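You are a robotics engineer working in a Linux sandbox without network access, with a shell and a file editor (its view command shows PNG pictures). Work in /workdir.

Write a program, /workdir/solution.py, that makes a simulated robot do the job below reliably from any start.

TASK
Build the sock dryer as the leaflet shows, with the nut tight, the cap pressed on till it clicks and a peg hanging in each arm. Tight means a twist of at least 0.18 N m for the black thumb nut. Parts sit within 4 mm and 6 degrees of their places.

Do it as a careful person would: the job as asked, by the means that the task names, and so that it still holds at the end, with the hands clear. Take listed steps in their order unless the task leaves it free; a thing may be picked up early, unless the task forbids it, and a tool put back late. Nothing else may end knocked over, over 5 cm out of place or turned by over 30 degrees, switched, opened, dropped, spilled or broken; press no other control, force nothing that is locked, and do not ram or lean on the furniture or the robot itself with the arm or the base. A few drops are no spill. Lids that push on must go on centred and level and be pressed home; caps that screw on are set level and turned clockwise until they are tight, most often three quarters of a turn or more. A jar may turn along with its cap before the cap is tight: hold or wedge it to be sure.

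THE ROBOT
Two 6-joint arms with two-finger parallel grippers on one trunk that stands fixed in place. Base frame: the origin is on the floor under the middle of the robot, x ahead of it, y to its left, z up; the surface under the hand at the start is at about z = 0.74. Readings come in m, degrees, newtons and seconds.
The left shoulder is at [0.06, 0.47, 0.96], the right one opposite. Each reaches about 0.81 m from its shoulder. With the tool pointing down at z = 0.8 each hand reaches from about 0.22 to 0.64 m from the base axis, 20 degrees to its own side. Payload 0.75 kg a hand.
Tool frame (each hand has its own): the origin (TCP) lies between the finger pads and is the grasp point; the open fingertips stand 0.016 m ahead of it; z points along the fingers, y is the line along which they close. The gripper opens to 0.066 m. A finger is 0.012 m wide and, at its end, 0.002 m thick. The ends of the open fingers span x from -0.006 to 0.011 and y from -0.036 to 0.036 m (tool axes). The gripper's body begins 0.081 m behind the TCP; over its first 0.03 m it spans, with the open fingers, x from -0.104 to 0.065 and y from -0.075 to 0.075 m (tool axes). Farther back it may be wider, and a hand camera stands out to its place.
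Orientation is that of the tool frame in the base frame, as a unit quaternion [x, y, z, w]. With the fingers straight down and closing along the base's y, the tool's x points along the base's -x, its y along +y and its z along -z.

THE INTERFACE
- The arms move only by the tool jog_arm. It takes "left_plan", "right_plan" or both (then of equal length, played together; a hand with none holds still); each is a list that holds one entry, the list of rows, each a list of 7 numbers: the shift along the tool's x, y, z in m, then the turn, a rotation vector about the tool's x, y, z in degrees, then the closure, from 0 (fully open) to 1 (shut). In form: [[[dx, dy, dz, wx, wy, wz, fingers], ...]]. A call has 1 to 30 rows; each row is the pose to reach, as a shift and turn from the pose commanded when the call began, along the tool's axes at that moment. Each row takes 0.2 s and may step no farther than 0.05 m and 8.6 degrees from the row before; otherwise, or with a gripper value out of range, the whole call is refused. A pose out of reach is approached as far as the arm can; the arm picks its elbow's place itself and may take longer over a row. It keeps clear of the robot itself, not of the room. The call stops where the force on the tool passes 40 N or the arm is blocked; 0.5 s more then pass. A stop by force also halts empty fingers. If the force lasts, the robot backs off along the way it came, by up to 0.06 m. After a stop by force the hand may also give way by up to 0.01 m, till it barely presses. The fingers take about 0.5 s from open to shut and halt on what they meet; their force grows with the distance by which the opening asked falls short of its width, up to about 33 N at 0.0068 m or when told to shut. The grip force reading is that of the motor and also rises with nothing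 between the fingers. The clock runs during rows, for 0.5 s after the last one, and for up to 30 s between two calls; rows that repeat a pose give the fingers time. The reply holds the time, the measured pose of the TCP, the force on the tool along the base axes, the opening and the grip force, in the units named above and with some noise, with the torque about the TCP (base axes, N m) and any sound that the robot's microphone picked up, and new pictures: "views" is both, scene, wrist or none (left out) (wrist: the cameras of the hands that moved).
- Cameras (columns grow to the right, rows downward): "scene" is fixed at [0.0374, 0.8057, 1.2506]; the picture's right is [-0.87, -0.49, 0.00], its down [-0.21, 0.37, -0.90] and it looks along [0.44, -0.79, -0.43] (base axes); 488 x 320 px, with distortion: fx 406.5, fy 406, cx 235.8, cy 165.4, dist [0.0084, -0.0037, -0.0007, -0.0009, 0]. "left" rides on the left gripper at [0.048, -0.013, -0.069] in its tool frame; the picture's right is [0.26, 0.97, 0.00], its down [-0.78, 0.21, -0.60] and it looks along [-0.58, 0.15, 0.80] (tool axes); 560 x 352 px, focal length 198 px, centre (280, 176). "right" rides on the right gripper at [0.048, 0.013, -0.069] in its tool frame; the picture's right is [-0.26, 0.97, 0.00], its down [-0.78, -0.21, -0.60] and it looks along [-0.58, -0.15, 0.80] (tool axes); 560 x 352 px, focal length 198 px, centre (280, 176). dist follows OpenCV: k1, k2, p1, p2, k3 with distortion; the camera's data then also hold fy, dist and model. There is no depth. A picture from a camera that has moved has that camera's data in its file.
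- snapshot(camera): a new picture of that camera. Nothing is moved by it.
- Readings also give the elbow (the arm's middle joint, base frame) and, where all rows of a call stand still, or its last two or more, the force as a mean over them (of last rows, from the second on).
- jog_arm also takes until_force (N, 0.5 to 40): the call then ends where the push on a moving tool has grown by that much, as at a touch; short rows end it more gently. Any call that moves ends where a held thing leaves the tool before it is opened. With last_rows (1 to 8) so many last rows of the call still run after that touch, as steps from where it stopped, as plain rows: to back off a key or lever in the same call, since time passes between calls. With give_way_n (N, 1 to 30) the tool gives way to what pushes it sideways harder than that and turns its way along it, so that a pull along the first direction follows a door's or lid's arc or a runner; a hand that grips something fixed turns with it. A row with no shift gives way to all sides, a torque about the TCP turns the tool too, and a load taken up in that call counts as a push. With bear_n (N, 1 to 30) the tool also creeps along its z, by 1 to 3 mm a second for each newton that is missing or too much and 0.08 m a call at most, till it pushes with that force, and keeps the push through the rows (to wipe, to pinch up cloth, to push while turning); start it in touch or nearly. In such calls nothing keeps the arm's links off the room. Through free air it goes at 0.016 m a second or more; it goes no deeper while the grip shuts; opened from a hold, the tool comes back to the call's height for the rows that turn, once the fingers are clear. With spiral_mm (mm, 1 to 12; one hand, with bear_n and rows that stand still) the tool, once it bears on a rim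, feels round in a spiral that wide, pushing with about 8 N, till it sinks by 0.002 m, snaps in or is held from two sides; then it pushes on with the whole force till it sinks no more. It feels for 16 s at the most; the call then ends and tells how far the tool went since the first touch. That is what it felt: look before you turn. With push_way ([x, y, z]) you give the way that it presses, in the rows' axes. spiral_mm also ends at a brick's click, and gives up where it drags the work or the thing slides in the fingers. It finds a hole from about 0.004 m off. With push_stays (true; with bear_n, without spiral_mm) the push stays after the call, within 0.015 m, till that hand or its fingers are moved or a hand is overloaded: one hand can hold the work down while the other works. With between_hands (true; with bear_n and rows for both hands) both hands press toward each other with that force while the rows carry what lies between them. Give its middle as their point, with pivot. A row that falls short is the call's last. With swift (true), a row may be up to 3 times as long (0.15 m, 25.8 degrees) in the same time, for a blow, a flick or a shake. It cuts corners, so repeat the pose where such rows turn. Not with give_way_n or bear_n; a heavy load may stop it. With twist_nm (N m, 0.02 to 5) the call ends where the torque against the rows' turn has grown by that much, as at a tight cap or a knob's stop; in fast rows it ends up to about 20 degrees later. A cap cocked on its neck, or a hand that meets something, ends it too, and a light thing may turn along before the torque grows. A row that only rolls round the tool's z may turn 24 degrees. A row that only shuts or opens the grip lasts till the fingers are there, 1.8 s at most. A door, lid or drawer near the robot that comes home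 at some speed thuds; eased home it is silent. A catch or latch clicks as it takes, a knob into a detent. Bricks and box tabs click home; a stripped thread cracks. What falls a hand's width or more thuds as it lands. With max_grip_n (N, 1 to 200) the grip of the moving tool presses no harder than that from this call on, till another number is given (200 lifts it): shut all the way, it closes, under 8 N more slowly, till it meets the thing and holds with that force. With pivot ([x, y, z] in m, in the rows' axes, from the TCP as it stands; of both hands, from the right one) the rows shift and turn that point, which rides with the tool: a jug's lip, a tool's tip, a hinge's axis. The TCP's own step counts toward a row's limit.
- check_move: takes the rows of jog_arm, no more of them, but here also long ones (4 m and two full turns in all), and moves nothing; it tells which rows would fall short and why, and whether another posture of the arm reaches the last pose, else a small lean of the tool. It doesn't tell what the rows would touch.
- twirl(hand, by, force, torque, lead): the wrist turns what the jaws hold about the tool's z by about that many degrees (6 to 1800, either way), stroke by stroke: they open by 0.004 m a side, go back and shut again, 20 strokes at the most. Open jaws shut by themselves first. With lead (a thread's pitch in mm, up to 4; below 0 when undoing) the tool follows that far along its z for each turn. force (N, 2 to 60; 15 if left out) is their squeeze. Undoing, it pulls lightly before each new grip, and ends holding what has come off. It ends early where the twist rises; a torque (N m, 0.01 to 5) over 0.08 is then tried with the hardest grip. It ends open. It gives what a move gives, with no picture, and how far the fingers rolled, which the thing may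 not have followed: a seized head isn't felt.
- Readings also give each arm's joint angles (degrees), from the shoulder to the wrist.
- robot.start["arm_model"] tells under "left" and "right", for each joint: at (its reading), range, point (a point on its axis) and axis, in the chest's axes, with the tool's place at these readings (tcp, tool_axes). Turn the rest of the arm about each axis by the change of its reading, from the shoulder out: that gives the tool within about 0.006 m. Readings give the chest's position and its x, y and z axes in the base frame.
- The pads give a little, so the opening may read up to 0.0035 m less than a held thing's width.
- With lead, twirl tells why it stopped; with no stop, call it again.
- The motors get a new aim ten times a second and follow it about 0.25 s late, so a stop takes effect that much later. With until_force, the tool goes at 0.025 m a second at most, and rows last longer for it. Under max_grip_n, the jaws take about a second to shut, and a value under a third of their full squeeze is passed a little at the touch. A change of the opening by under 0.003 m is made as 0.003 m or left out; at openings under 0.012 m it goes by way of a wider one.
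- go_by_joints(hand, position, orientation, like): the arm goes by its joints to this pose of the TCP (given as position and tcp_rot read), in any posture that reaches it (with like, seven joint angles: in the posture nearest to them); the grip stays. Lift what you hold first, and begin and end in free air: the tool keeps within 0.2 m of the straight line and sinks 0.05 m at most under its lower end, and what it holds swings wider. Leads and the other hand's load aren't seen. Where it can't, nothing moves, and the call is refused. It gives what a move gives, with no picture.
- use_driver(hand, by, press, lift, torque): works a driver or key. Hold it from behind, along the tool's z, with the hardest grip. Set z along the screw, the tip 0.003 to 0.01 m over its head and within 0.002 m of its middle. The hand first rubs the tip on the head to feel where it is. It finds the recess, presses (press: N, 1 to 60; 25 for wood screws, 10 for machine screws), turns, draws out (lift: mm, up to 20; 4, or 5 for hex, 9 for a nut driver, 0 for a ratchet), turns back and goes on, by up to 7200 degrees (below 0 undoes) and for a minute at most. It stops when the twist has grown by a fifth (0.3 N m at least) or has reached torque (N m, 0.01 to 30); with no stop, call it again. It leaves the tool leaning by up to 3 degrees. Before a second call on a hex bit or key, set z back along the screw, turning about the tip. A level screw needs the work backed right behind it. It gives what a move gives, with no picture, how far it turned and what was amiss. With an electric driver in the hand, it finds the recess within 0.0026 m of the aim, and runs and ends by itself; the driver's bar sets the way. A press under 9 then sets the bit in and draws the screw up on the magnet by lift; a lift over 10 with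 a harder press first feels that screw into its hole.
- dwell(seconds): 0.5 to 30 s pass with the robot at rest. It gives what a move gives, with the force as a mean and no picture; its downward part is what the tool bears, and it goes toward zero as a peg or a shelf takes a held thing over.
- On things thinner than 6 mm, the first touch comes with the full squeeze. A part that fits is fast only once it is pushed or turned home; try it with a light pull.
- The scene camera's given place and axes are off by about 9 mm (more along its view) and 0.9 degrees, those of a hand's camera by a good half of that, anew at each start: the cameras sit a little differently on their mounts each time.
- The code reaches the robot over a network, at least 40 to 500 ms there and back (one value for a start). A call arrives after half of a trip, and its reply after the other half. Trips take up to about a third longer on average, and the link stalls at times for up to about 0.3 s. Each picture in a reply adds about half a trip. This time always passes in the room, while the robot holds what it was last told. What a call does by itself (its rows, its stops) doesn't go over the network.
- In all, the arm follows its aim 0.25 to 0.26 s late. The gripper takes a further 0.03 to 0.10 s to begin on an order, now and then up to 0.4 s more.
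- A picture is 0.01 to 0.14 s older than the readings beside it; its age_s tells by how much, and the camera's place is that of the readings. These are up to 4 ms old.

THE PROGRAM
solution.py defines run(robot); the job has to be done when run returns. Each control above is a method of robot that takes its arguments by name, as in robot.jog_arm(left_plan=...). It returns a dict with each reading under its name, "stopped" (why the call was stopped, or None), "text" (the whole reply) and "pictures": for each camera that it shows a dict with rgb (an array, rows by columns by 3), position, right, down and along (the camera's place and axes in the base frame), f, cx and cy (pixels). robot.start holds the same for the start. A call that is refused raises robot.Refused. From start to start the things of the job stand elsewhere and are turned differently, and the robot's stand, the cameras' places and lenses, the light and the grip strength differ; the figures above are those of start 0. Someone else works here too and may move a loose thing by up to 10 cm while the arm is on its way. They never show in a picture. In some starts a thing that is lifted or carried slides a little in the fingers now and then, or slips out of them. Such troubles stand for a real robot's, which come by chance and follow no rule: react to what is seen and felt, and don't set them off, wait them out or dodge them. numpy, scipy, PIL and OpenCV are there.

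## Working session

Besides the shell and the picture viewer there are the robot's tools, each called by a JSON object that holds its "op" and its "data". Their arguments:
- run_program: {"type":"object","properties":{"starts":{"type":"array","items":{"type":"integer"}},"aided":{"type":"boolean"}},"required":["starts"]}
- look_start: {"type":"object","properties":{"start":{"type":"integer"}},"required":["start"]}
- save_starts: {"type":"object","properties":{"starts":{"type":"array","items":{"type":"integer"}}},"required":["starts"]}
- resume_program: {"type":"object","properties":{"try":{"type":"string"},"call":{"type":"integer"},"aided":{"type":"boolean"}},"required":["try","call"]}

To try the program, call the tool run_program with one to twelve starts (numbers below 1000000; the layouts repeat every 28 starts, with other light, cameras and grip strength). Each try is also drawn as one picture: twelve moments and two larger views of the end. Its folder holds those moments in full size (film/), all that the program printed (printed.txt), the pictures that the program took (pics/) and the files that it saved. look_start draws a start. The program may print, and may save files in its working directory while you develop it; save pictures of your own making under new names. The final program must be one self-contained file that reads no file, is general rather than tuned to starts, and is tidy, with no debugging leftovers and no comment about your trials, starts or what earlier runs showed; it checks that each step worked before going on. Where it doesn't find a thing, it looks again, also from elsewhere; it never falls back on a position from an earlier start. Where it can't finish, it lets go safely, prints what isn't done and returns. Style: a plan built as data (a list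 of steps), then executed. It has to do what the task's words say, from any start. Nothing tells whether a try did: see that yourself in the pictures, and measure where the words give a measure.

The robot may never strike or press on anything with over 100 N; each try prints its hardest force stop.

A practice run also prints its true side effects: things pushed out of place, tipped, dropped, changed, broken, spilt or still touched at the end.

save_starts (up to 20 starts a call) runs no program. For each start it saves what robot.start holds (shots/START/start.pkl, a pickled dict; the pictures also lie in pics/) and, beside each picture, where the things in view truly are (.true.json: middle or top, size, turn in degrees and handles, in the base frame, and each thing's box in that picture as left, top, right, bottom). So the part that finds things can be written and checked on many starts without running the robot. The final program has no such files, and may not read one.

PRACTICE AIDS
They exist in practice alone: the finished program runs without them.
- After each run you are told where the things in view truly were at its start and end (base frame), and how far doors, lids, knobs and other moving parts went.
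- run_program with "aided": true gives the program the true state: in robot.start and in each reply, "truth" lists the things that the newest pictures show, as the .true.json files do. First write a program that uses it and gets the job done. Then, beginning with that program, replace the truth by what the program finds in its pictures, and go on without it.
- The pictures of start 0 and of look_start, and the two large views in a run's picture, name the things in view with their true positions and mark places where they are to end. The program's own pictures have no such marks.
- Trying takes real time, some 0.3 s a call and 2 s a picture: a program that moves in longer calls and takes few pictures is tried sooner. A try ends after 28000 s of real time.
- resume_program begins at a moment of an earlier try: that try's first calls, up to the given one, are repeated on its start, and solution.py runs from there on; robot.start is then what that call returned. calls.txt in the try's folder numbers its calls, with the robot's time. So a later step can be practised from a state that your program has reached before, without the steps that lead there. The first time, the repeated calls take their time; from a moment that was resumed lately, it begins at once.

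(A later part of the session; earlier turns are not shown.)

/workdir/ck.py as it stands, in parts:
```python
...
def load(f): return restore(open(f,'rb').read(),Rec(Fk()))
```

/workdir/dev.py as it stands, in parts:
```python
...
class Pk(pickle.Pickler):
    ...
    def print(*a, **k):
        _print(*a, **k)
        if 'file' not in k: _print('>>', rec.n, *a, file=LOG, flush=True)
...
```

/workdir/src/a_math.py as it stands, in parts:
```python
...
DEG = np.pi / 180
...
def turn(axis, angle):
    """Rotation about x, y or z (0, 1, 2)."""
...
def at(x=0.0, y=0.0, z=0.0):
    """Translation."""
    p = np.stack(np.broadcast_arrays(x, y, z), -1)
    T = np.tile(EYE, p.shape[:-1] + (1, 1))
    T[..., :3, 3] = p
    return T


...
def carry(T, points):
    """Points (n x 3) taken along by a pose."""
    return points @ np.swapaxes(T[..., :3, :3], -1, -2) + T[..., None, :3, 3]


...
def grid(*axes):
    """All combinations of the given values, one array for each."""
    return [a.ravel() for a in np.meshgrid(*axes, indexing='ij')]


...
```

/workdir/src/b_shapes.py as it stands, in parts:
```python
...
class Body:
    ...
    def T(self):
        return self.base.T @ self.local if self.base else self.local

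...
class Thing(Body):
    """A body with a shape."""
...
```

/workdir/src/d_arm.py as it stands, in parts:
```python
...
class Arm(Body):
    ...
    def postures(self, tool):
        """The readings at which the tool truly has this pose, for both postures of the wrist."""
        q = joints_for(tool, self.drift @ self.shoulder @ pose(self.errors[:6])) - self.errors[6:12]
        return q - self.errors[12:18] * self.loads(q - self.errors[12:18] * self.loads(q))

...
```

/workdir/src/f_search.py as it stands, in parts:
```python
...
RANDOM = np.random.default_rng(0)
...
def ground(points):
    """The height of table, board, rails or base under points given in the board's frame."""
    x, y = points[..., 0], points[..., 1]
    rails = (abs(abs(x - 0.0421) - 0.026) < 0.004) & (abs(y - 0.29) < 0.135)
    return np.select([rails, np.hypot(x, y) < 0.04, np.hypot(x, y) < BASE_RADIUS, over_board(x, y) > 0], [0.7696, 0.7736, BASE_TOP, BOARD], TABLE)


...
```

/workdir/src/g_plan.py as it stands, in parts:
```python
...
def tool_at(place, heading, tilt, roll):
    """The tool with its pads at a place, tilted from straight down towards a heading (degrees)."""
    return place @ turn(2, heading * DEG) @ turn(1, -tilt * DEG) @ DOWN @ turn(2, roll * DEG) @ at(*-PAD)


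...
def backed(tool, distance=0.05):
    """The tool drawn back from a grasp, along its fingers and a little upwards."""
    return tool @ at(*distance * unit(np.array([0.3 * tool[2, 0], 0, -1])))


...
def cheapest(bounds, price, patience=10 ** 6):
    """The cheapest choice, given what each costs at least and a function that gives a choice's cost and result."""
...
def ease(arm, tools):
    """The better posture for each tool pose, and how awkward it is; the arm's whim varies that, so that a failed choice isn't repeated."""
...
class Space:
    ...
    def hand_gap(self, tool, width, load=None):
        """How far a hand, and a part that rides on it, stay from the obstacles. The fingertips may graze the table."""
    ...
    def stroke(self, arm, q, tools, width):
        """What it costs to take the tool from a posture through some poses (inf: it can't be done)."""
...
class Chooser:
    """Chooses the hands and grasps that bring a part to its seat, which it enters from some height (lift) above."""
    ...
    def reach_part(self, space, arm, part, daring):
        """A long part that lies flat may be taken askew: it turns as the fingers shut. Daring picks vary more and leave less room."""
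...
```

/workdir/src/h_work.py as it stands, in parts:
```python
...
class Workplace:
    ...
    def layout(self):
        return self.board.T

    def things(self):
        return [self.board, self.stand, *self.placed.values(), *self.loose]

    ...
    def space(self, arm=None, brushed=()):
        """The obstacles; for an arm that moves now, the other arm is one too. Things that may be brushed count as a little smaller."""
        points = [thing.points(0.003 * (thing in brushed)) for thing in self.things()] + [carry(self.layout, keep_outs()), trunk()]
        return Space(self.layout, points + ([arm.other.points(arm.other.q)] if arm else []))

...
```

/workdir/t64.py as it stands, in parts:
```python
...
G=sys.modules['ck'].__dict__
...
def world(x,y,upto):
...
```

```bash
cd /workdir; export OMP_NUM_THREADS=1 OPENBLAS_NUM_THREADS=1; cat > t70.py <<'E'
from t64 import *
G['say']=lambda *a:None
def touch(b,p):
    heading,tilt,roll=grid(np.arange(0,360,15),np.arange(0,81,10),np.arange(0,360,30))
    tools=tool_at(at(*p),heading,tilt,roll); tools[:,:3,3]-=.005*tools[:,:3,2]
    sp=b.space()
    for arm in b.arms:
        q,c=ease(arm,tools)
        if cheapest(c,lambda i:(c[i]+sp.stroke(arm,q[i],[backed(tools[i],.03)],.004),i),400)[0]<np.inf: return 'T'
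    return '.'
def pickable(b,part):
    c=Chooser(b.space(),b.arms,part.kind,b.stand.T@at(z=.97),.02)
    for lv,(sp,d) in enumerate(((b.space(),False),(b.space(),True),(b.space(brushed=set(b.things())-{part}),True))):
        for arm in b.arms:
            r=c.reach_part(sp,arm,part,d)[1]
            if cheapest(r.bounds,lambda k:(0 if r.best(k)[0]<np.inf else np.inf,k))[0]<np.inf: return str(lv)
    return '-'
if __name__=='__main__':
  mx,my=eval(sys.argv[1]); print(mx,my)
  ys=np.arange(.2,-.46,-.06); print('     ',*[f'{y:4.0f}' for y in ys*100])
  for nx in (.19,.15,.118,.08,.04):
    out=[]
    for ny in ys:
        b=world(mx,my,16); z=ground(np.array([nx,ny]))+.009
        if np.hypot(nx,ny)<.075 or nx>.16 and ny<-.09: out.append('    '); continue
        t=touch(b,carry(b.layout,np.array([[nx,ny,z+.011]]))[0]); s=''
        for yaw in (0,60,120):
            part=Thing('peg',b.layout@at(nx,ny,z)@turn(2,yaw*DEG)@turn(0,81*DEG)); b.loose.append(part); s+=pickable(b,part); b.loose.pop()
        out.append(t+s)
    print(f'{nx:5.2f}',*out,flush=True)
E
(timeout 560 python3 t70.py "(.485,-.08)" > o1.txt 2>&1 &) ; timeout 560 python3 t70.py "(.535,.02)" > o2.txt 2>&1; sleep 10; cat o1.txt o2.txt
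```

```text
0.485 -0.08
        20   14    8    2   -4  -10  -16  -22  -28  -34  -40  -46
 0.19 T111 T--- .--- .--- .---                                   
 0.15 T110 T-11 .--- .--- T--- T--- T-11 T-11 T-11 T-21 T-11 T011
 0.12 T000 T001 T--2 T--- T--- T011 T-00 T-00 T-00 T-00 T100 T000
0.535 0.02
        20   14    8    2   -4  -10  -16  -22  -28  -34  -40  -46
 0.19 T111 T--- .--- .--- .---                                   
 0.15 T110 T-11 .--- .--- .--- .--- .--- T--- T--2 T-11 T111 T011
 0.12 T000 T001 T--1 T--- .--- .2-- .-2- T-01 T-00 T-00 T100 T000
 0.08 T-00 T000 T--2 .--- .--- T2-- .--- .--- .--- T--- .-1- T000
 0.04 T000 T001 T--1           T--- T200 T100 T200 T100 T100 T000
```

```bash
cd /workdir; export OMP_NUM_THREADS=1 OPENBLAS_NUM_THREADS=1; cat > t71.py <<'E'
from t70 import *
for upto in (1,12):
  for nopegs in (0,1,2):
    b=world(.536,.02,upto); b.loose=b.loose[nopegs:]
    part=Thing('nut',b.layout@at(.122,-.176,.757)); b.loose.append(part)
    t=time.time(); r=pickable(b,part); b.loose.pop()
    print(upto,nopegs,r,touch(b,part.place+[0,0,.008]),touch(b,part.place+[0,.02,-.004]),round(time.time()-t),flush=True)
E
timeout 560 python3 t71.py; python3 - <<'E'
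import json,glob
for s in range(28):
    T={}
    for f in glob.glob(f'/workdir/shots/{s}/pics/*.true.json'):
        for t in json.load(open(f))['things']: T.setdefault(t['name'],t)
    print(s,{k[-3:]:v.get('centre') for k,v in T.items() if 'nut' in k or 'cap' in k},end='; ')
E
```

```text
1 0 - . . 3
1 1 - . . 3
1 2 - . . 3
12 0 - . . 3
12 1 - . . 3
12 2 - . . 3
0 {}; 1 {}; 2 {}; 3 {}; 4 {}; 5 {}; 6 {'nut': [0.608, -0.303, 0.757]}; 7 {}; 8 {}; 9 {}; 10 {}; 11 {}; 12 {}; 13 {}; 14 {}; 15 {}; 16 {}; 17 {}; 18 {'nut': [0.457, -0.347, 0.757]}; 19 {}; 20 {}; 21 {}; 22 {}; 23 {}; 24 {}; 25 {}; 26 {}; 27 {}; 
```

```bash
cd /workdir; export OMP_NUM_THREADS=1 OPENBLAS_NUM_THREADS=1; grep -h "nut" runs/0*_start13/trace.txt | head -5; cat > t72.py <<'E'
from t70 import *
b=world(.536,.02,12); sp=b.space(); arm=b.arms[1]
p=carry(b.layout,np.array([[.122,-.176,.765]]))[0]
N=200000
for name,off,w in (('top',(0,0,0),.002),('top edge',(0.004,-.009,0),.002),('behind',(0,.022,-.008),.002),('grip',(0,0,-.010),.04)):
    heading,tilt,roll=RANDOM.uniform([0,0,0],[360,70,360],(N,3)).T
    tools=tool_at(at(*p+off),heading,tilt,roll); tools[:,:3,3]-=.005*tools[:,:3,2]
    q=arm.postures(tools); ok=np.isfinite(q).all(-1)
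    q=np.where(ok[...,None],q,9); q=np.where((abs(q[0,:,3])<abs(q[1,:,3]))[:,None],q[0],q[1])
    idx=np.nonzero((q[:,1]<70*DEG)&(abs(tools[:,2,1])<(.4 if name=='grip' else 2)))[0]
    res=[]
    for i in idx[:6000]:
        res.append((sp.hand_gap(tools[i],w),i))
    res.sort(reverse=True)
    print(name,len(idx))
    for g,i in res[:4]: print('  ',round(g*1000,1),np.round(q[i]/DEG),np.round(tools[i,:3,2],2),np.round(tools[i,:3,1],2))
E
timeout 560 python3 t72.py
```

```text
   gather 82 24 dish:0.84 hub:0.98 disc:0.88 arm:0.92 arm:0.87 arm:0.86 arm:0.88 arm:0.87 arm:0.73 sleeve:0.90 sleeve:0.84 nut:0.82 cap:0.84 missing []
   gather 83 24 dish:0.84 hub:0.98 disc:0.88 arm:0.94 arm:0.94 arm:0.93 arm:0.89 arm:0.84 arm:0.75 sleeve:0.92 sleeve:0.88 nut:0.83 cap:0.83 missing []
>> 809 nut: no nut can be taken
   gather 853 14 nut:0.88@[ 0.662 -0.156  0.757] up 1.0 missing []
>> 853 nut: no nut can be taken
top 35105
   2.3 [  24.   69.   31.   15.   61. -171.] [ 0.21  0.34 -0.91] [ 0.19 -0.93 -0.31]
   0.6 [ 21.  68.  35.  24.  58. 169.] [ 0.19  0.45 -0.87] [ 0.42 -0.84 -0.34]
   0.3 [ 19.  68.  37.  34.  57. 161.] [ 0.17  0.56 -0.81] [ 0.45 -0.78 -0.44]
   -0.3 [ 19.  67.  39.  35.  56. 161.] [ 0.18  0.57 -0.81] [ 0.42 -0.78 -0.46]
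top edge 34982
   4.8 [  23.   68.   33.   15.   60. -174.] [ 0.23  0.33 -0.92] [ 0.24 -0.93 -0.28]
   4.8 [ 19.  68.  35.  29.  59. 168.] [ 0.18  0.5  -0.85] [ 0.38 -0.83 -0.41]
   4.6 [  24.   69.   30.   11.   62. -171.] [ 0.23  0.29 -0.93] [ 0.22 -0.95 -0.24]
   4.5 [ 20.  69.  32.  26.  61. 168.] [ 0.17  0.46 -0.87] [ 0.42 -0.83 -0.36]
behind 28610
   -4.1 [  26.   68.   36.   12.   53. -157.] [ 0.29  0.33 -0.9 ] [ 0.03 -0.94 -0.34]
   -4.3 [ 21.  70.  36.  37.  54. 164.] [ 0.19  0.59 -0.79] [ 0.39 -0.78 -0.49]
   -4.3 [  27.   68.   36.   11.   52. -162.] [ 0.3   0.32 -0.9 ] [ 0.12 -0.95 -0.3 ]
   -4.7 [ 27.  70.  31.   9.  57. 179.] [ 0.28  0.3  -0.91] [ 0.44 -0.89 -0.15]
grip 13947
   -3.7 [  33.   69.   33.  -21.   58. -155.] [ 0.45 -0.07 -0.89] [ 0.23 -0.95  0.19]
   -3.8 [  22.   69.   33.   20.   59. -178.] [ 0.2  0.4 -0.9] [ 0.27 -0.9  -0.34]
   -3.9 [  34.   69.   34.  -22.   58. -154.] [ 0.46 -0.08 -0.88] [ 0.24 -0.95  0.21]
   -4.0 [  33.   70.   31.  -18.   60. -155.] [ 0.43 -0.04 -0.9 ] [ 0.21 -0.97  0.15]
```

```bash
cd /workdir; awk '/CK 11/,/CK 12/' runs/031_start16/trace.txt | grep -v "sight [0-9]*  stand" | cut -c1-150; awk '/CK 11/,/CK 12/' runs/031_start24/trace.txt | grep -v "sight [0-9]*  stand" | cut -c1-150
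```

```text
CK 11 call 771 t 1440 03:45:47
   pick 0.7s right {} skew 0 w 0.0312 0.047 part [ 0.482 -0.261  0.756] pad [-0.     0.     0.003] z [-0.07  0.5  -0.87] q [  15.   40.   94.   35.   
   sight 777 nut 0.75 [ 0.8 -0.  -0.2 -0.2 -0.2 -0.7] stand 0.72 [-2.2 -2.6 -1. ] board 0.73 [486.9 -24.3] r 0.8 0.7s
   take 782 right True 0.0312 0.03 [-0.5 -0.7 -0.6  0.3 -0.  -0.1]
   from_hand 0.0s right (0, (array([46., 35., 61., -2., 57., -1.]), np.float64(0.957)))
   sight 791 nut 0.75 [-0.9 -0.6  0.2  0.   0.9  0.4] stand 0.66 [-1.9 -1.  -0.2] board 0.77 [486.8 -23.9] r 0.5 l 0.4 l 0.6 0.9s
   sight 797 nut 0.74 [ 0.5  0.4  0.1 -0.1 -0.4 -0.1] stand 0.69 [-1.9 -0.8 -0.5] board 0.69 [486.9 -24.1] r 0.2 l 0.5 1.3s
   rub 802 0.4 [ 2.7  2.6 21.3] [-0.3 -0.2 17.9]
   lower 808 True [ 0.3  0.1 26.8] [0.9 0.7 0.6]
   sight 811 nut 0.58 [-0.9  0.7  0.2  0.7  5.3 -0.2] stand 0.56 [-2.3 -0.9 -0.1] board 0.76 [487.  -23.9] r 0.1 l 0.8 2.0s
   sight 818 nut 0.56 [ 0.4 -0.2  0.5 -0.1  0.2  0.4] stand 0.79 [-1.4  0.3  0.1] board 0.81 [486.9 -24.1] r 1.1 l 0.4 l 0.3 1.9s
   sight 826 nut 0.71 [ 4.4 -0.1 -0.3  0.4 -0.7 -0.4] stand 0.66 [-1.1 -1.   0.5] board 0.68 [486.3 -25.1] r 6.3 l 1.7 l 1.9 2.5s
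   sight 831 nut 0.76 [-0.7 -0.1  0.2 -0.2  0.2  0.5] stand 0.54 [-0.8 -1.7 -0.5] board 0.73 [486.7 -24.8] r 1.0 l 1.3 2.7s
   rub 837 0.4 [ 2.2  2.2 21.2] [ 2.7 -0.5 21.3]
   rub 839 1.2 [ 2.7 -0.5 21.3] [-0.8  0.5 21.6]
   rub 842 2.0 [-0.8  0.5 21.6] [-1.  -1.1 21.4]
   lower 843 False [ 0.3  0.1 26.8] [-1.4 -0.9 21.5]
   sight 851 nut 0.73 [ 1.   0.2  0.   0.2 -0.2  0.4] stand 0.67 [-0.3 -1.5 -1. ] board 0.71 [486.5 -24.4] r 2.3 l 0.8 l 1.1 1.6s
   sight 858 nut 0.66 [-1.3  0.3 -0.3  0.3  0.7 -0.3] stand 0.56 [-0.8 -1.3 -1.2] board 0.72 [486.8 -24.4] r 0.7 l 0.8 0.9s
   rub 864 0.4 [ 1.6  1.9 20.9] [ 0.9 -0.1 21. ]
   rub 866 1.2 [ 0.9 -0.1 21. ] [ 1.4 -1.6 21.1]
   rub 869 2.0 [ 1.4 -1.6 21.1] [-0.6 -1.3 21.2]
   lower 870 False [-0.3 -0.4 25.7] [-0.3 -1.6 21.2]
>> 871 nut: the nut does not go in
   from_hand 0.0s right (0, (array([47., 30., 71., -2., 45., -0.]), np.float64(0.957)))
   sight 881 nut 0.79 [ 2.  -1.  -0.1 -0.4 -0.2  0.4] stand 0.68 [-0.  -1.9 -1. ] board 0.83 [486.8 -24.3] r 2.2 l 1.5 l 1.8 0.8s
   sight 888 nut 0.80 [-2.4 -0.4 -0.6 -0.2  0.3  0. ] stand 0.78 [-0.6 -1.8 -0.9] board 0.82 [486.8 -24.2] r 0.3 l 0.1 0.5s
   sight 894 nut 0.80 [ 0.4 -0.1 -0.3 -0.2  0.   0.1] stand 0.71 [-0.4 -1.5 -0.5] board 0.81 [486.8 -24.3] r 0.2 l 0.9 0.4s
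   rub 900 0.4 [ 1.4  2.4 21.7] [ 1.1  0.7 21.7]
   rub 902 1.2 [ 1.1  0.7 21.7] [ 0.1 -1.4 21.1]
   rub 905 2.0 [ 0.1 -1.4 21.1] [-1.6 -1.3 21. ]
   lower 906 False [-0.3  0.2 25.8] [-1.7 -1.6 22.9]
   sight 916 nut 0.54 [ 4.6 -0.9 -3.5  0.5 -1.1  0.4] stand 0.71 [ 0.2 -1.8  0.3] board 0.80 [486.6 -24.4] r 4.4 l 1.7 l 0.9 2.1s
   sight 923 nut 0.76 [-3.   0.9  4.2 -0.9  1.6  0.4] stand 0.66 [ 0.4 -0.7  0.2] board 0.81 [486.6 -24.3] r 0.4 l 0.7 l 0.8 1.5s
   sight 930 nut 0.82 [ 0.2  0.3 -0.8  0.  -0.5  0.6] stand 0.70 [ 1.1  0.2 -0.2] board 0.71 [486.5 -24.4] r 0.3 l 1.1 0.3s
   lower 943 True [-1.  -0.4 25. ] [ 0.4 -0.  -0.6]
   sight 946 nut 0.59 [ 0.1  0.8  0.5 -0.3  0.3 -0.6] stand 0.54 [ 0.6  0.7 -0. ] board 0.79 [486.9 -24.6] r 0.2 l 0.9 1.4s
   sight 952 nut 0.73 [ 0.3  0.2  0.  -0.7 -0.  -1.9] stand 0.68 [1.2 0.9 0.1] board 0.70 [486.5 -24.6] r 0.7 l 0.7 1.3s
   accept True [ 0.   0.1 -0. ] 0.7 0.73
CK 12 call 952 t 1828 03:52:15
CK 11 call 795 t 1400 03:45:36
   pick 0.2s right {} skew 0 w 0.0312 0.047 part [ 0.308 -0.177  0.757] pad [ 0.    -0.     0.003] z [ 0.27 -0.42 -0.87] q [ 61.  36. 102. -25.  63. 1
   sight 801 nut 0.84 [ 0.2  0.4  0.1 -0.   0.  -0.4] stand 0.00 [-0.9 -1.9 -0.4] board 0.79 [435.6  21. ] r 0.3 0.1s
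   take 810 right True 0.0312 0.0308 [-0.4  0.3 -0.   0.1 -0.   0. ]
   from_hand 0.0s right (0, (array([51., 34., 62.,  3., 56.,  2.]), np.float64(0.957)))
   sight 819 nut 0.83 [-0.7  0.3 -0.2  1.2  0.  -0.1] stand 0.75 [-0.3 -1.8 -0.1] board 0.87 [435.2  21.3] r 0.3 l 0.7 l 0.7 0.5s
   sight 825 nut 0.68 [ 0.1 -0.  -0.3  0.1  0.2 -0.2] stand 0.77 [-0.1 -1.8 -0.1] board 0.83 [435.3  21.3] r 0.1 l 0.4 1.9s
   rub 830 0.4 [ 2.5  2.4 20.6] [ 1.1 -0.1 20.6]
   rub 832 1.2 [ 1.1 -0.1 20.6] [ 0.3  0.8 16.6]
   rub 837 0.4 [ 1.4  0.9 12. ] [ 1.   0.8 10.8]
   rub 840 0.4 [ 1.   0.5 10.7] [-0.   0.1 10.2]
   rub 842 1.2 [-0.   0.1 10.2] [-0.1  0.2  8.6]
   rub 845 0.4 [1.3 0.8 8.6] [0.  0.1 6.9]
   rub 848 0.4 [1.8 1.4 6.6] [-0.   0.4  4.8]
   rub 851 0.4 [1.  0.7 4.2] [-0.3 -0.   1.1]
   lower 853 True [-0.1 -0.3 25.9] [ 0.  -0.   0.8]
   sight 856 nut 0.65 [ 0.5 -0.8  1.   4.  -5.8  0.6] stand 0.72 [-0.8 -1.  -0.4] board 0.86 [435.5  21.4] r 0.2 l 0.7 1.8s
   sight 862 nut 0.72 [ 0.5  0.2 -0.1  0.3 -0.1 -1.2] stand 0.75 [-0.3 -0.5 -0.4] board 0.85 [435.3  21.2] r 1.0 l 0.3 1.4s
   accept True [-0.   0.  -0.1] 0.4 0.72
CK 12 call 862 t 1543 03:48:02
```

```bash
cd /workdir; wc -l src/*.py; cat src/a_math.py src/c_models.py
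```

```text
   131 src/a_math.py
   155 src/b_shapes.py
    79 src/c_models.py
   235 src/d_arm.py
   228 src/e_vision.py
   188 src/f_search.py
   386 src/g_plan.py
   230 src/h_work.py
   326 src/i_build.py
    62 src/j_plan.py
  2020 total
from collections import namedtuple
from contextlib import suppress
from functools import cache, cached_property, partial
from itertools import product

import cv2
import numpy as np
from scipy.linalg import block_diag
from scipy.ndimage import uniform_filter
from scipy.sparse.csgraph import dijkstra
from scipy.spatial.transform import Rotation

DEG = np.pi / 180
EYE = np.eye(4)


# ---------------------------------------------------------------- poses (4 x 4, or stacks of them)

def turn(axis, angle):
    """Rotation about x, y or z (0, 1, 2)."""
    angle = np.asarray(angle, float)
    T = np.tile(EYE, angle.shape + (1, 1))
    i, j = (axis + 1) % 3, (axis + 2) % 3
    T[..., i, i] = T[..., j, j] = np.cos(angle)
    T[..., j, i] = np.sin(angle)
    T[..., i, j] = -T[..., j, i]
    return T


def at(x=0.0, y=0.0, z=0.0):
    """Translation."""
    p = np.stack(np.broadcast_arrays(x, y, z), -1)
    T = np.tile(EYE, p.shape[:-1] + (1, 1))
    T[..., :3, 3] = p
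    return T


def pose(six):
    """Pose from a shift and a rotation vector."""
    six = np.asarray(six, float)
    T = at(six[..., 0], six[..., 1], six[..., 2])
    T[..., :3, :3] = Rotation.from_rotvec(six[..., 3:].reshape(-1, 3)).as_matrix().reshape(six.shape[:-1] + (3, 3))
    return T


def six(T):
    """Shift and rotation vector of a pose."""
    w = Rotation.from_matrix(T[..., :3, :3].reshape(-1, 3, 3)).as_rotvec()
    return np.concatenate([T[..., :3, 3], w.reshape(T.shape[:-2] + (3,))], -1)


def inv(T):
    return np.linalg.inv(T)


def carry(T, points):
    """Points (n x 3) taken along by a pose."""
    return points @ np.swapaxes(T[..., :3, :3], -1, -2) + T[..., None, :3, 3]


def norm(v):
    return np.linalg.norm(v, axis=-1)


def apart(A, B):
    """Distance and angle between two poses."""
    d = six(inv(A) @ B)
    return norm(d[..., :3]), norm(d[..., 3:])


def near(A, B, distance, degrees):
    shift, angle = apart(A, B)
    return shift < distance and angle < degrees * DEG


def about(points, T):
    """The motion T, made about some points in place of the origin."""
    shift = at(*np.moveaxis(points, -1, 0))
    return shift @ T @ inv(shift)


def blend(A, B, count):
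    """Poses along the straight way from A (left out) to B."""
    return A @ pose(np.linspace(0, 1, count + 1)[1:, None] * six(inv(A) @ B))


def wrap(angle, period=2 * np.pi):
    return (angle + period / 2) % period - period / 2


def ramp(x, zero, one):
    return np.clip((x - zero) / (one - zero), 0, 1)


def grid(*axes):
    """All combinations of the given values, one array for each."""
    return [a.ravel() for a in np.meshgrid(*axes, indexing='ij')]


# ---------------------------------------------------------------- kinematics

SHOULDER = np.array([0.06, 0.47, 0.96])
UPPER_ARM, ELBOW_OFFSET, FOREARM, WRIST = 0.3, 0.05955, 0.3, 0.1998
LOW = np.array([-175, -104, 2, -175, -105, -175]) * DEG
HIGH = np.array([175, 70, 178, 175, 122, 175]) * DEG
FLANGE = at(WRIST) @ turn(1, 90 * DEG)
DOWN = turn(1, 180 * DEG)


def links(q, shoulder):
    """Frames of upper arm, forearm and tool."""
    upper = shoulder @ turn(2, q[..., 0]) @ turn(1, q[..., 1])
    fore = upper @ at(ELBOW_OFFSET, 0, UPPER_ARM) @ turn(1, q[..., 2] - 90 * DEG)
    tool = fore @ at(FOREARM) @ turn(0, q[..., 3]) @ turn(1, q[..., 4]) @ turn(0, q[..., 5]) @ FLANGE
    return upper, fore, tool


def joints_for(tool, shoulder):
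    """Both postures of the wrist that reach a pose (nan where it is out of reach)."""
    W = inv(shoulder) @ tool @ inv(FLANGE)
    x, y, z = np.moveaxis(W[..., :3, 3], -1, 0)
    r, upper = np.hypot(x, y), np.hypot(UPPER_ARM, ELBOW_OFFSET)
    d = np.hypot(r, z)
    cosine = (upper ** 2 + d ** 2 - FOREARM ** 2) / (2 * upper * d)
    lean = np.arctan2(r, z) - np.arccos(np.where(abs(cosine) < 1, cosine, np.nan))
    pitch = np.arctan2(upper * np.cos(lean) - z, r - upper * np.sin(lean))
    waist, lift = np.arctan2(y, x), lean - np.arctan2(ELBOW_OFFSET, UPPER_ARM)
    M = turn(1, -pitch) @ turn(2, -waist) @ W
    bend = np.arccos(np.clip(M[..., 0, 0], -1, 1))
    return np.stack([np.stack([waist, lift, pitch + 90 * DEG - lift, np.arctan2(s * M[..., 1, 0], -s * M[..., 2, 0]),
                               s * bend, np.arctan2(s * M[..., 0, 1], s * M[..., 0, 2])], -1) for s in (1, -1)])


# ---------------------------------------------------------------- the parts and the gripper

TABLE, BOARD = 0.740, 0.749
BOARD_SPAN, TABLE_EDGE, LEAFLET = (-0.195, 0.1345, -0.44, 0.4395), -0.24, (0.17, -0.03)
BASE_RADIUS, BASE_TOP, HEXAGON_TOP, MAST_TOP = 0.071, 0.761, 0.926, 0.971
SOCKET, TENON, RING = 0.020, -0.051, 0.041
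RACK = at(0.0755, -0.175 - 0.047 * np.arange(6), 0.789) @ turn(2, np.pi / 2)


def make_parts():
    """Board, rim and mast have their origin under the mast, the parts at their middle."""
    board = Shape(0.008).box(*BOARD_SPAN, TABLE, BOARD, rims=(False, True), sides=False)
    board.skin = []
    for x in (0.0161, 0.0681):
        board.box(x - 0.004, x + 0.004, 0.1554, 0.4245, BOARD, 0.7696, rims=(False, True))
    board.box(0.0582, 0.0922, -0.4352, -0.1502, 0.7995, 0.8065)
    for y in (-0.4352, -0.158):
        board.box(0.0582, 0.0922, y, y + 0.0078, BOARD, 0.7995, rims=(False, False))

    rim = Shape(0.008).box(*BOARD_SPAN, TABLE, BOARD, rims=(False, True), sides=False).hole(ring(BASE_RADIUS, BASE_TOP, 60)[::-1])

    mast = Shape(0.004).post(BASE_RADIUS, BOARD, BASE_TOP, 60, rims=(False, True)).post(0.0068, 0.769, 0.924, 6, rims=(False, False))
    mast.loft(ring(BASE_RADIUS, BASE_TOP, 12), ring(0.01, 0.769, 12), rims=(False, False), sides=False)
    mast.post(0.0039, 0.928, MAST_TOP, 12, rims=(False, True))

    dish = Shape(0.003, 'teal').loft(ring(0.0395, -0.021, 60), ring(0.046, -0.0011, 60), solid=False).hole(ring(0.0427, -0.0011, 60))
    dish.post(0.0395, -0.021, -0.0164, 60, rims=(False, False), sides=False).hole(ring(0.0394, -0.0164, 60))
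    for a in np.arange(12) * 30 * DEG:
        wall = [carry(turn(2, a), oblong(r - 0.003, r - 0.001, -0.26 * r, 0.26 * r, z)) for r, z in ((0.0415, -0.0164), (0.045, -0.0011))]
        dish.loft(*wall, rims=(False, False), sides=False)
    dish.post(0.0127, -0.0164, 0.021, rims=(False, True)).hole(ring(0.007, 0.021, 24)).hole(ring(0.007, -0.021, 24), -1)

    sleeve = Shape(0.003, 'white').post(0.013, -0.021, 0.021).hole(ring(0.007, 0.021, 24)).hole(ring(0.007, -0.021, 24), -1)

    hub = Shape(0.003, 'teal').post(0.029, -0.0117, 0.0117, 48)
    hub.hole(ring(0.0069, 0.0117, 6, start=30 * DEG)).hole(ring(0.0069, -0.0117, 6, start=30 * DEG), -1)
    for a in np.arange(6) * 60 * DEG:
        hub.hole(carry(turn(2, a), oblong(SOCKET - 0.0045, SOCKET + 0.0045, -0.0045, 0.0045, 0.0117)))
    for radius in (SOCKET - 0.0042, SOCKET + 0.0046):
        hub.hole(ring(radius, -0.0117), -1, ABSENT)

    arm = Shape(0.003, 'white').box(-0.055, 0.03, -0.0046, 0.0046, 0.0031, 0.016).box(-0.055, -0.047, -0.0043, 0.0043, -0.0145, 0.0031)
    arm.post(0.0132, 0.0031, 0.016, x=RING).hole(ring(0.0074, 0.016, 24, RING)).hole(ring(0.0074, 0.0031, 24, RING), -1)

    disc = Shape(0.003, 'yellow').post(0.0271, -0.0047, 0.0047, 48).hole(ring(0.0042, 0.0047, 16)).hole(ring(0.0042, -0.0047, 16), -1)

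    nut = Shape(0.003, 'black').post(0.0156, -0.0018, 0.008).post(0.0075, -0.008, -0.0018, rims=(True, False)).hole(ring(0.004, 0.008, 16))

    cap = Shape(0.003, 'teal').post(0.0085, -0.010, 0.004, rims=(True, False)).loft(ring(0.0085, 0.004), ring(0.005, 0.01), rims=(False, True))

    peg = Shape(0.003, 'pink').post(0.011, 0.018, 0.0287).post(0.0066, 0.009, 0.018, rims=(True, False))
    peg.box(-0.0054, 0.0054, -0.0036, 0.0036, -0.018, 0.009, rims=(False, False))
    peg.loft(oblong(-0.0038, 0.0038, -0.0036, 0.0036, -0.03), oblong(-0.0054, 0.0054, -0.0036, 0.0036, -0.018), rims=(True, False))

    return dict(board=board.done(), rim=rim.done(), mast=mast.done(), dish=dish.done([(0, 0.008)]), sleeve=sleeve.done([(0, 0.008)]),
                hub=hub.done([(0, 0.008)]), arm=arm.done([(RING, 0.008)]), disc=disc.done([(0, 0.005)]),
                nut=nut.done([(0, 0.005)]), cap=cap.done(), peg=peg.done())


def make_hand():
    """One finger (its inner face at y = 0) and the gripper's body, in the tool frame."""
    tip, waist = oblong(-0.001, 0.011, 0, 0.002, 0.016), oblong(-0.013, 0.025, 0.004, 0.021, -0.04)
    bulge, root = oblong(-0.016, 0.034, 0.004, 0.026, -0.05), oblong(-0.018, 0.034, 0.005, 0.027, -0.063)
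    finger = Shape(0.02).loft(waist, tip).loft(bulge, waist).loft(root, bulge).box(-0.018, 0.025, 0.005, 0.027, -0.081, -0.063)
    body = Shape(0.02).box(-0.026, 0.03, -0.075, 0.075, -0.124, -0.081).box(-0.032, 0.032, -0.032, 0.032, -0.225, -0.124)
    body.box(-0.104, -0.026, -0.024, 0.024, -0.14, -0.094).box(0.03, 0.065, -0.025, 0.025, -0.09, -0.064)
    return dict(finger=finger.done(), palm=body.done())


def hand_at(tool, width):
    """Body and fingers of a gripper."""
    return [Thing('palm', tool)] + [Thing('finger', tool @ side @ at(0, width / 2)) for side in (EYE, np.diag([1.0, -1, 1, 1]))]


SHAPES = make_parts() | make_hand()
FINGER, PALM = SHAPES['finger'], SHAPES['palm']
OPEN, PAD = 0.066, np.array([0.005, 0, 0.011])
```

```bash
cd /workdir; cat src/h_work.py
```

```text
# ---------------------------------------------------------------- the workplace

COUNTS = dict(dish=1, hub=1, disc=1, arm=6, sleeve=2, nut=1, cap=1, peg=6)
HOME = (0.30, 0.35, 1.06, 0, 0, 0)
# Poses to look from, for the left hand: place, heading, tilt and roll. The right hand mirrors them.
OVERVIEWS = [(0.33, 0.27, 1.06, 0, 0, 0), (0.40, 0.16, 1.06, -40, 10, 0), (0.42, 0.36, 1.06, -80, 25, 0),
             (0.50, 0.25, 1.06, -20, 20, -150), (0.42, 0.2, 1.06, 60, 10, 0)]
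# Places on and round the board to look at from near by.
PATCHES = [(-0.13, 0.22), (-0.13, 0.42), (0.02, 0.45), (0.03, 0.3), (0.15, 0.35), (0.15, 0.2), (0.02, 0.17), (-0.05, 0.33),
           (-0.12, -0.12), (-0.13, -0.35), (0.0, -0.38), (0.13, -0.38), (0.13, -0.2), (0.0, -0.18)]
OUTSKIRTS = [(-0.15, 0.05), (0.13, 0.05), (0.22, 0.25), (0.2, 0.48), (0.0, 0.55), (-0.17, 0.52),
             (-0.17, -0.5), (0.0, -0.52), (0.15, -0.48), (0.12, -0.06), (-0.15, -0.05)]
STAND_PLAY = np.diag([0.0015, 0.0015, 1e-4, 1e-3, 1e-3, 1.5 * DEG])
BOARD_PLAY = np.diag([0.0007, 0.0007, 1e-5, 1e-5, 1e-5, 0.07 * DEG])
# How loosely parts sit: the point where they bear, millimetres and degrees.
SLACK = dict.fromkeys(COUNTS, (EYE, (0.3, 0.3, 0.8), (0.7, 0.7, 1))) | dict(
    hub=(EYE, (0.3, 0.3, 0.7), (0.5, 0.5, 2)), arm=(at(TENON, 0, -0.003), (0.4, 0.4, 0.7), (3, 2, 2)), peg=(at(z=0.018), (1, 1, 1), (3, 3, 20)))


def keep_outs():
    """Walls before the leaflet and before the things at the table's end, in the board's frame."""
    y, z = grid(np.arange(-0.6, LEAFLET[1], 0.012), np.arange(0, 0.26, 0.012))
    x, h = grid(np.arange(-0.22, 0.5, 0.012), np.arange(0, 0.16, 0.012))
    return np.r_[np.c_[LEAFLET[0] + 0.25 * z + 0.2 * np.maximum(y + 0.15, 0), y, TABLE + z], np.c_[x, 0.62 + 0.2 * h, TABLE + h]]


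def trunk():
    """The front and the top of the platform that the robot's arms stand on, and their feet."""
    y, way = grid(np.arange(-0.6, 0.601, 0.015), np.arange(-0.105, 0.1, 0.015))
    feet = [ring(0.07, z, 24, 0.06, side) for z in np.arange(0.86, 1.01, 0.015) for side in (-0.47, 0.47)]
    return np.concatenate([np.c_[0.155 - np.maximum(way, 0), y, 0.845 + np.minimum(way, 0)], *feet])


def resting_play(part):
    return spread(part, at(*part.place), (3, 3, 0.7), (1.2, 1.2, 5))


def gripped_play(arm):
    return spread(arm.held, arm.T @ at(*PAD), (2.5, 0.8, 2.5), (1.5, 5, 1.5))


def seated_play(part):
    bearing, millimetres, degrees = SLACK[part.kind]
    return spread(part, part.T @ bearing, millimetres, degrees)


class Workplace:
    """What is known of the table, and the means to look at it and to get about."""

    def __init__(self, robot):
        self.robot = robot
        self.arms = left, right = Arm(robot, 'left'), Arm(robot, 'right')
        left.other, right.other = right, left
        self.board = self.stand = self.vanished = None
        self.loose, self.placed = [], {}

    @property
    def layout(self):
        return self.board.T

    def things(self):
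        return [self.board, self.stand, *self.placed.values(), *self.loose]

    def missing(self, kind):
        return COUNTS[kind] - sum(thing.kind == kind for thing in self.things() + [arm.held for arm in self.arms if arm.held])

    def space(self, arm=None, brushed=()):
        """The obstacles; for an arm that moves now, the other arm is one too. Things that may be brushed count as a little smaller."""
        points = [thing.points(0.003 * (thing in brushed)) for thing in self.things()] + [carry(self.layout, keep_outs()), trunk()]
        return Space(self.layout, points + ([arm.other.points(arm.other.q)] if arm else []))

    def travel(self, arm, q):
        if q is None:
            raise Setback(f'the {arm.side} arm has no place to go')
        way = self.space(arm).route(arm, q) if self.stand else [q]
        arm.drift, arm.way_out, arm.trail, arm.bias = EYE, None, [arm.q, *way], np.clip(arm.bias, -0.4 * DEG, 0.4 * DEG)
        arm.go(way)
        if not arm.anchored:
            arm.command = None

    def travel_near(self, arm, q, tool):
        """Goes to a tool pose from which a straight way leads to a posture."""
        self.travel(arm, arm.line(q, [tool])[-1])

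    def posture(self, arm, x, y, z, heading, tilt, roll):
        q, cost = ease(arm, tool_at(at(x, y * arm.way, z), heading * arm.way, tilt, roll * arm.way))
        return q if cost < np.inf else None

    def go_home(self, arm):
        home = self.posture(arm, *HOME)
        if abs(arm.q - home).max() > 8 * DEG:
            self.travel(arm, home)

    def park(self, arm):
        """Takes an arm out of the way; where it is hemmed in, the other one goes first."""
        try:
            self.go_home(arm)
        except Blocked:
            self.go_home(arm.other)
            self.go_home(arm)

    def open_up(self, arm):
        """Opens an empty hand as wide as there is room for, to clear its camera's view."""
        if not arm.held and arm.width < OPEN - 0.003 and self.space(arm).hand_gap(arm.T, OPEN) > 0.004:
            arm.fingers(OPEN)

    def snap(self, *arms):
        arms[0].call('dwell', seconds=0.5)
        return [Picture(arm, self.robot.snapshot(camera=arm.side)['pictures'][arm.side]) for arm in arms]

    def view(self, arm, spot, distance, elevation, across=(), obstacles=()):
        """Moves a hand to where its camera sees a spot. Tells whether there is such a place."""
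        blinds = self.things() + hand_at(arm.other.T, arm.other.width)
        q = viewpoint(self.space(arm).plus(*obstacles), arm, spot, blinds, distance, elevation, across)
        if q is not None:
            self.travel(arm, q)
            self.open_up(arm)
        return q is not None

    def tour(self, spots):
        """Pictures of places on the board, each from another side than the one before."""
        pictures = []
        for spot in carry(self.layout, np.array([(x, y, 0.77) for x, y in spots])):
            arm = self.arms[int(spot[1] < self.layout[1, 3])]
            self.park(arm.other)
            if self.view(arm, spot, 0.19, 70, [unit(picture.place - spot) for picture in pictures[-1:]]):
                pictures += self.snap(arm)
        return pictures

    def sight(self, pictures, part=None, play=None, moves=None):
        """Fits new pictures to the known things, and board and dryer to the pictures; then a part, which may have made some moves."""
        holding = [picture for picture in pictures if picture.arm.held]
        for picture in holding:
            picture.arm.held.ride(picture)
        self.board.home, self.stand.home = self.board.local, self.stand.local
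        marks = [thing for thing in self.things() if thing is not part]
        free = {self.board: BOARD_PLAY, self.stand: STAND_PLAY} | {thing: seated_play(thing) for thing in self.placed.values() if thing is not part}
        found = fit(pictures, marks, free, (4, 3, 2, 1.5, 1), 2 * CAMERA_PLAY, blinds=[part] * bool(part))
        for body, least in ((self.board, 0.52), (self.stand, 0.45)):
            counts = [found[thing] for thing in marks if (self.stand in thing.chain()) == (body is self.stand)]
            if rate(*counts) < least and sum(counts)[1] > 1.5:
                self.find_again(body, pictures)
                found = fit(pictures, marks, free, (3, 2, 1.5, 1), 2 * CAMERA_PLAY, blinds=[part] * bool(part))
        if part:
            for picture in holding:
                picture.home = picture.local
            pin(part, pictures, marks, play, strays(play, TWINS.get(part.kind, ())) if moves is None else moves)
            marks, free[part] = [*marks, part], play
        for thing, counts in fit(pictures, marks, free, (1.5, 1, 1)).items():
            thing.rating = rate(counts)
        calibrate(pictures)
        for picture in pictures:
            if abs(picture.arm.q - picture.q).max() < 0.5 * DEG:
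                picture.arm.drift = picture.T @ inv(picture.arm.camera(picture.q)) @ picture.arm.drift
        for picture in holding:
            picture.arm.held.ride(picture.arm)

    def find_again(self, body, pictures):
        """Looks for board or stand round its last known pose; it is taken to have moved only if it fits much better there."""
        for thing in [*pictures, body, *self.placed.values()]:
            thing.local = thing.home
        before, play = body.local, 2 * STAND_PLAY if body is self.stand else 4 * BOARD_PLAY
        moves = strays(play / 1.5)
        if body is self.stand:
            rims = np.r_[ring(BASE_RADIUS - 0.006, BASE_TOP), ring(BASE_RADIUS + 0.012, BOARD)]
            darkest = best_on_wood(pictures, body.T @ at(*grid(*[np.arange(-0.11, 0.111, 0.004)] * 2)), rims, np.repeat([-1, 1], 36))
            moves = np.r_[moves, inv(body.T) @ darkest @ moves[:24]]
        pin(body, pictures, self.things(), play, moves[:1])
        rating, body.local = body.rating, before
        pin(body, pictures, self.things(), play, moves)
        body.local = body.home = body.local if body.rating > rating + 0.15 else before

    def recentre(self):
        """Moves board and arms together, so that the shoulders come to lie where the drawing has them."""
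        left, right = bases = [arm.shoulder @ pose(arm.errors[:6]) for arm in self.arms]
        back = at(SHOULDER[0]) @ turn(2, np.arctan2(*(left - right)[:2, 3])) @ at(*-(left + right)[:2, 3] / 2)
        self.board.local = back @ self.board.local
        for arm, base in zip(self.arms, bases):
            arm.errors[:6] = six(inv(arm.shoulder) @ back @ base)

    def survey(self):
        """Finds the board, calibrates both arms on it and finds the parts."""
        pictures, self.stand = [], None
        for arm in self.arms:
            arm.go([arm.q - [0, 2 * max(0.01, 1.06 - arm.place[2]), 0, 0, 0, 0]])
        for arm in self.arms:
            self.park(arm.other)
            for view in OVERVIEWS:
                if (q := self.posture(arm, *view)) is not None:
                    self.travel(arm, q)
                    pictures += self.snap(arm)
        self.board = Thing('board', find_board(pictures))
        align(pictures, self.layout, 40)
        self.recentre()
        self.stand, self.loose = Thing('mast', EYE, self.board), [Thing('peg', slot, self.board) for slot in RACK]
        pictures += self.tour(PATCHES)
        align(pictures, self.layout, 7)
        for _ in range(2):
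            self.gather(pictures, COUNTS)
            fit(pictures, self.things(), {thing: LOOSE for thing in self.loose}, (1.5, 1, 1), 2 * CAMERA_PLAY)
            for picture in pictures:
                picture.arm.sightings.clear()
                fit([picture], self.things(), widths=(1, 1), play=3 * CAMERA_PLAY)
            calibrate(pictures)

    def gather(self, pictures, kinds):
        """Searches the pictures for the parts that are missing."""
        for picture in pictures:
            picture.view = picture.clear(self.things())
        for kind in filter(self.missing, kinds):
            volume = Volume(pictures, SHAPES[kind].colour, self.layout, np.array([-0.26, -0.62, TABLE - 0.002]), np.array([0.32, 0.6, 0.81]))
            for thing in self.things()[1:]:
                volume.erase(thing)
            self.loose += [part.ride(self.board) for part in search(kind, pictures, volume, self.things(), self.missing(kind))]

    def look_for(self, kind):
        """Looks for missing parts: round the place where one vanished, then, if none is at hand, all over."""
        tours, pictures = [PATCHES, OUTSKIRTS], []
        if self.vanished:
            tours.insert(0, carry(inv(self.layout), self.vanished.place + ring(0.05, 0, 4))[:, :2])
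        for spots in tours:
            if spots is tours[0] and self.vanished or not any(part.kind == kind for part in self.loose):
                new = self.tour(spots)
                for picture in new:
                    self.sight([picture])
                pictures += new
                self.gather(pictures, [kind])
        self.vanished = None
```

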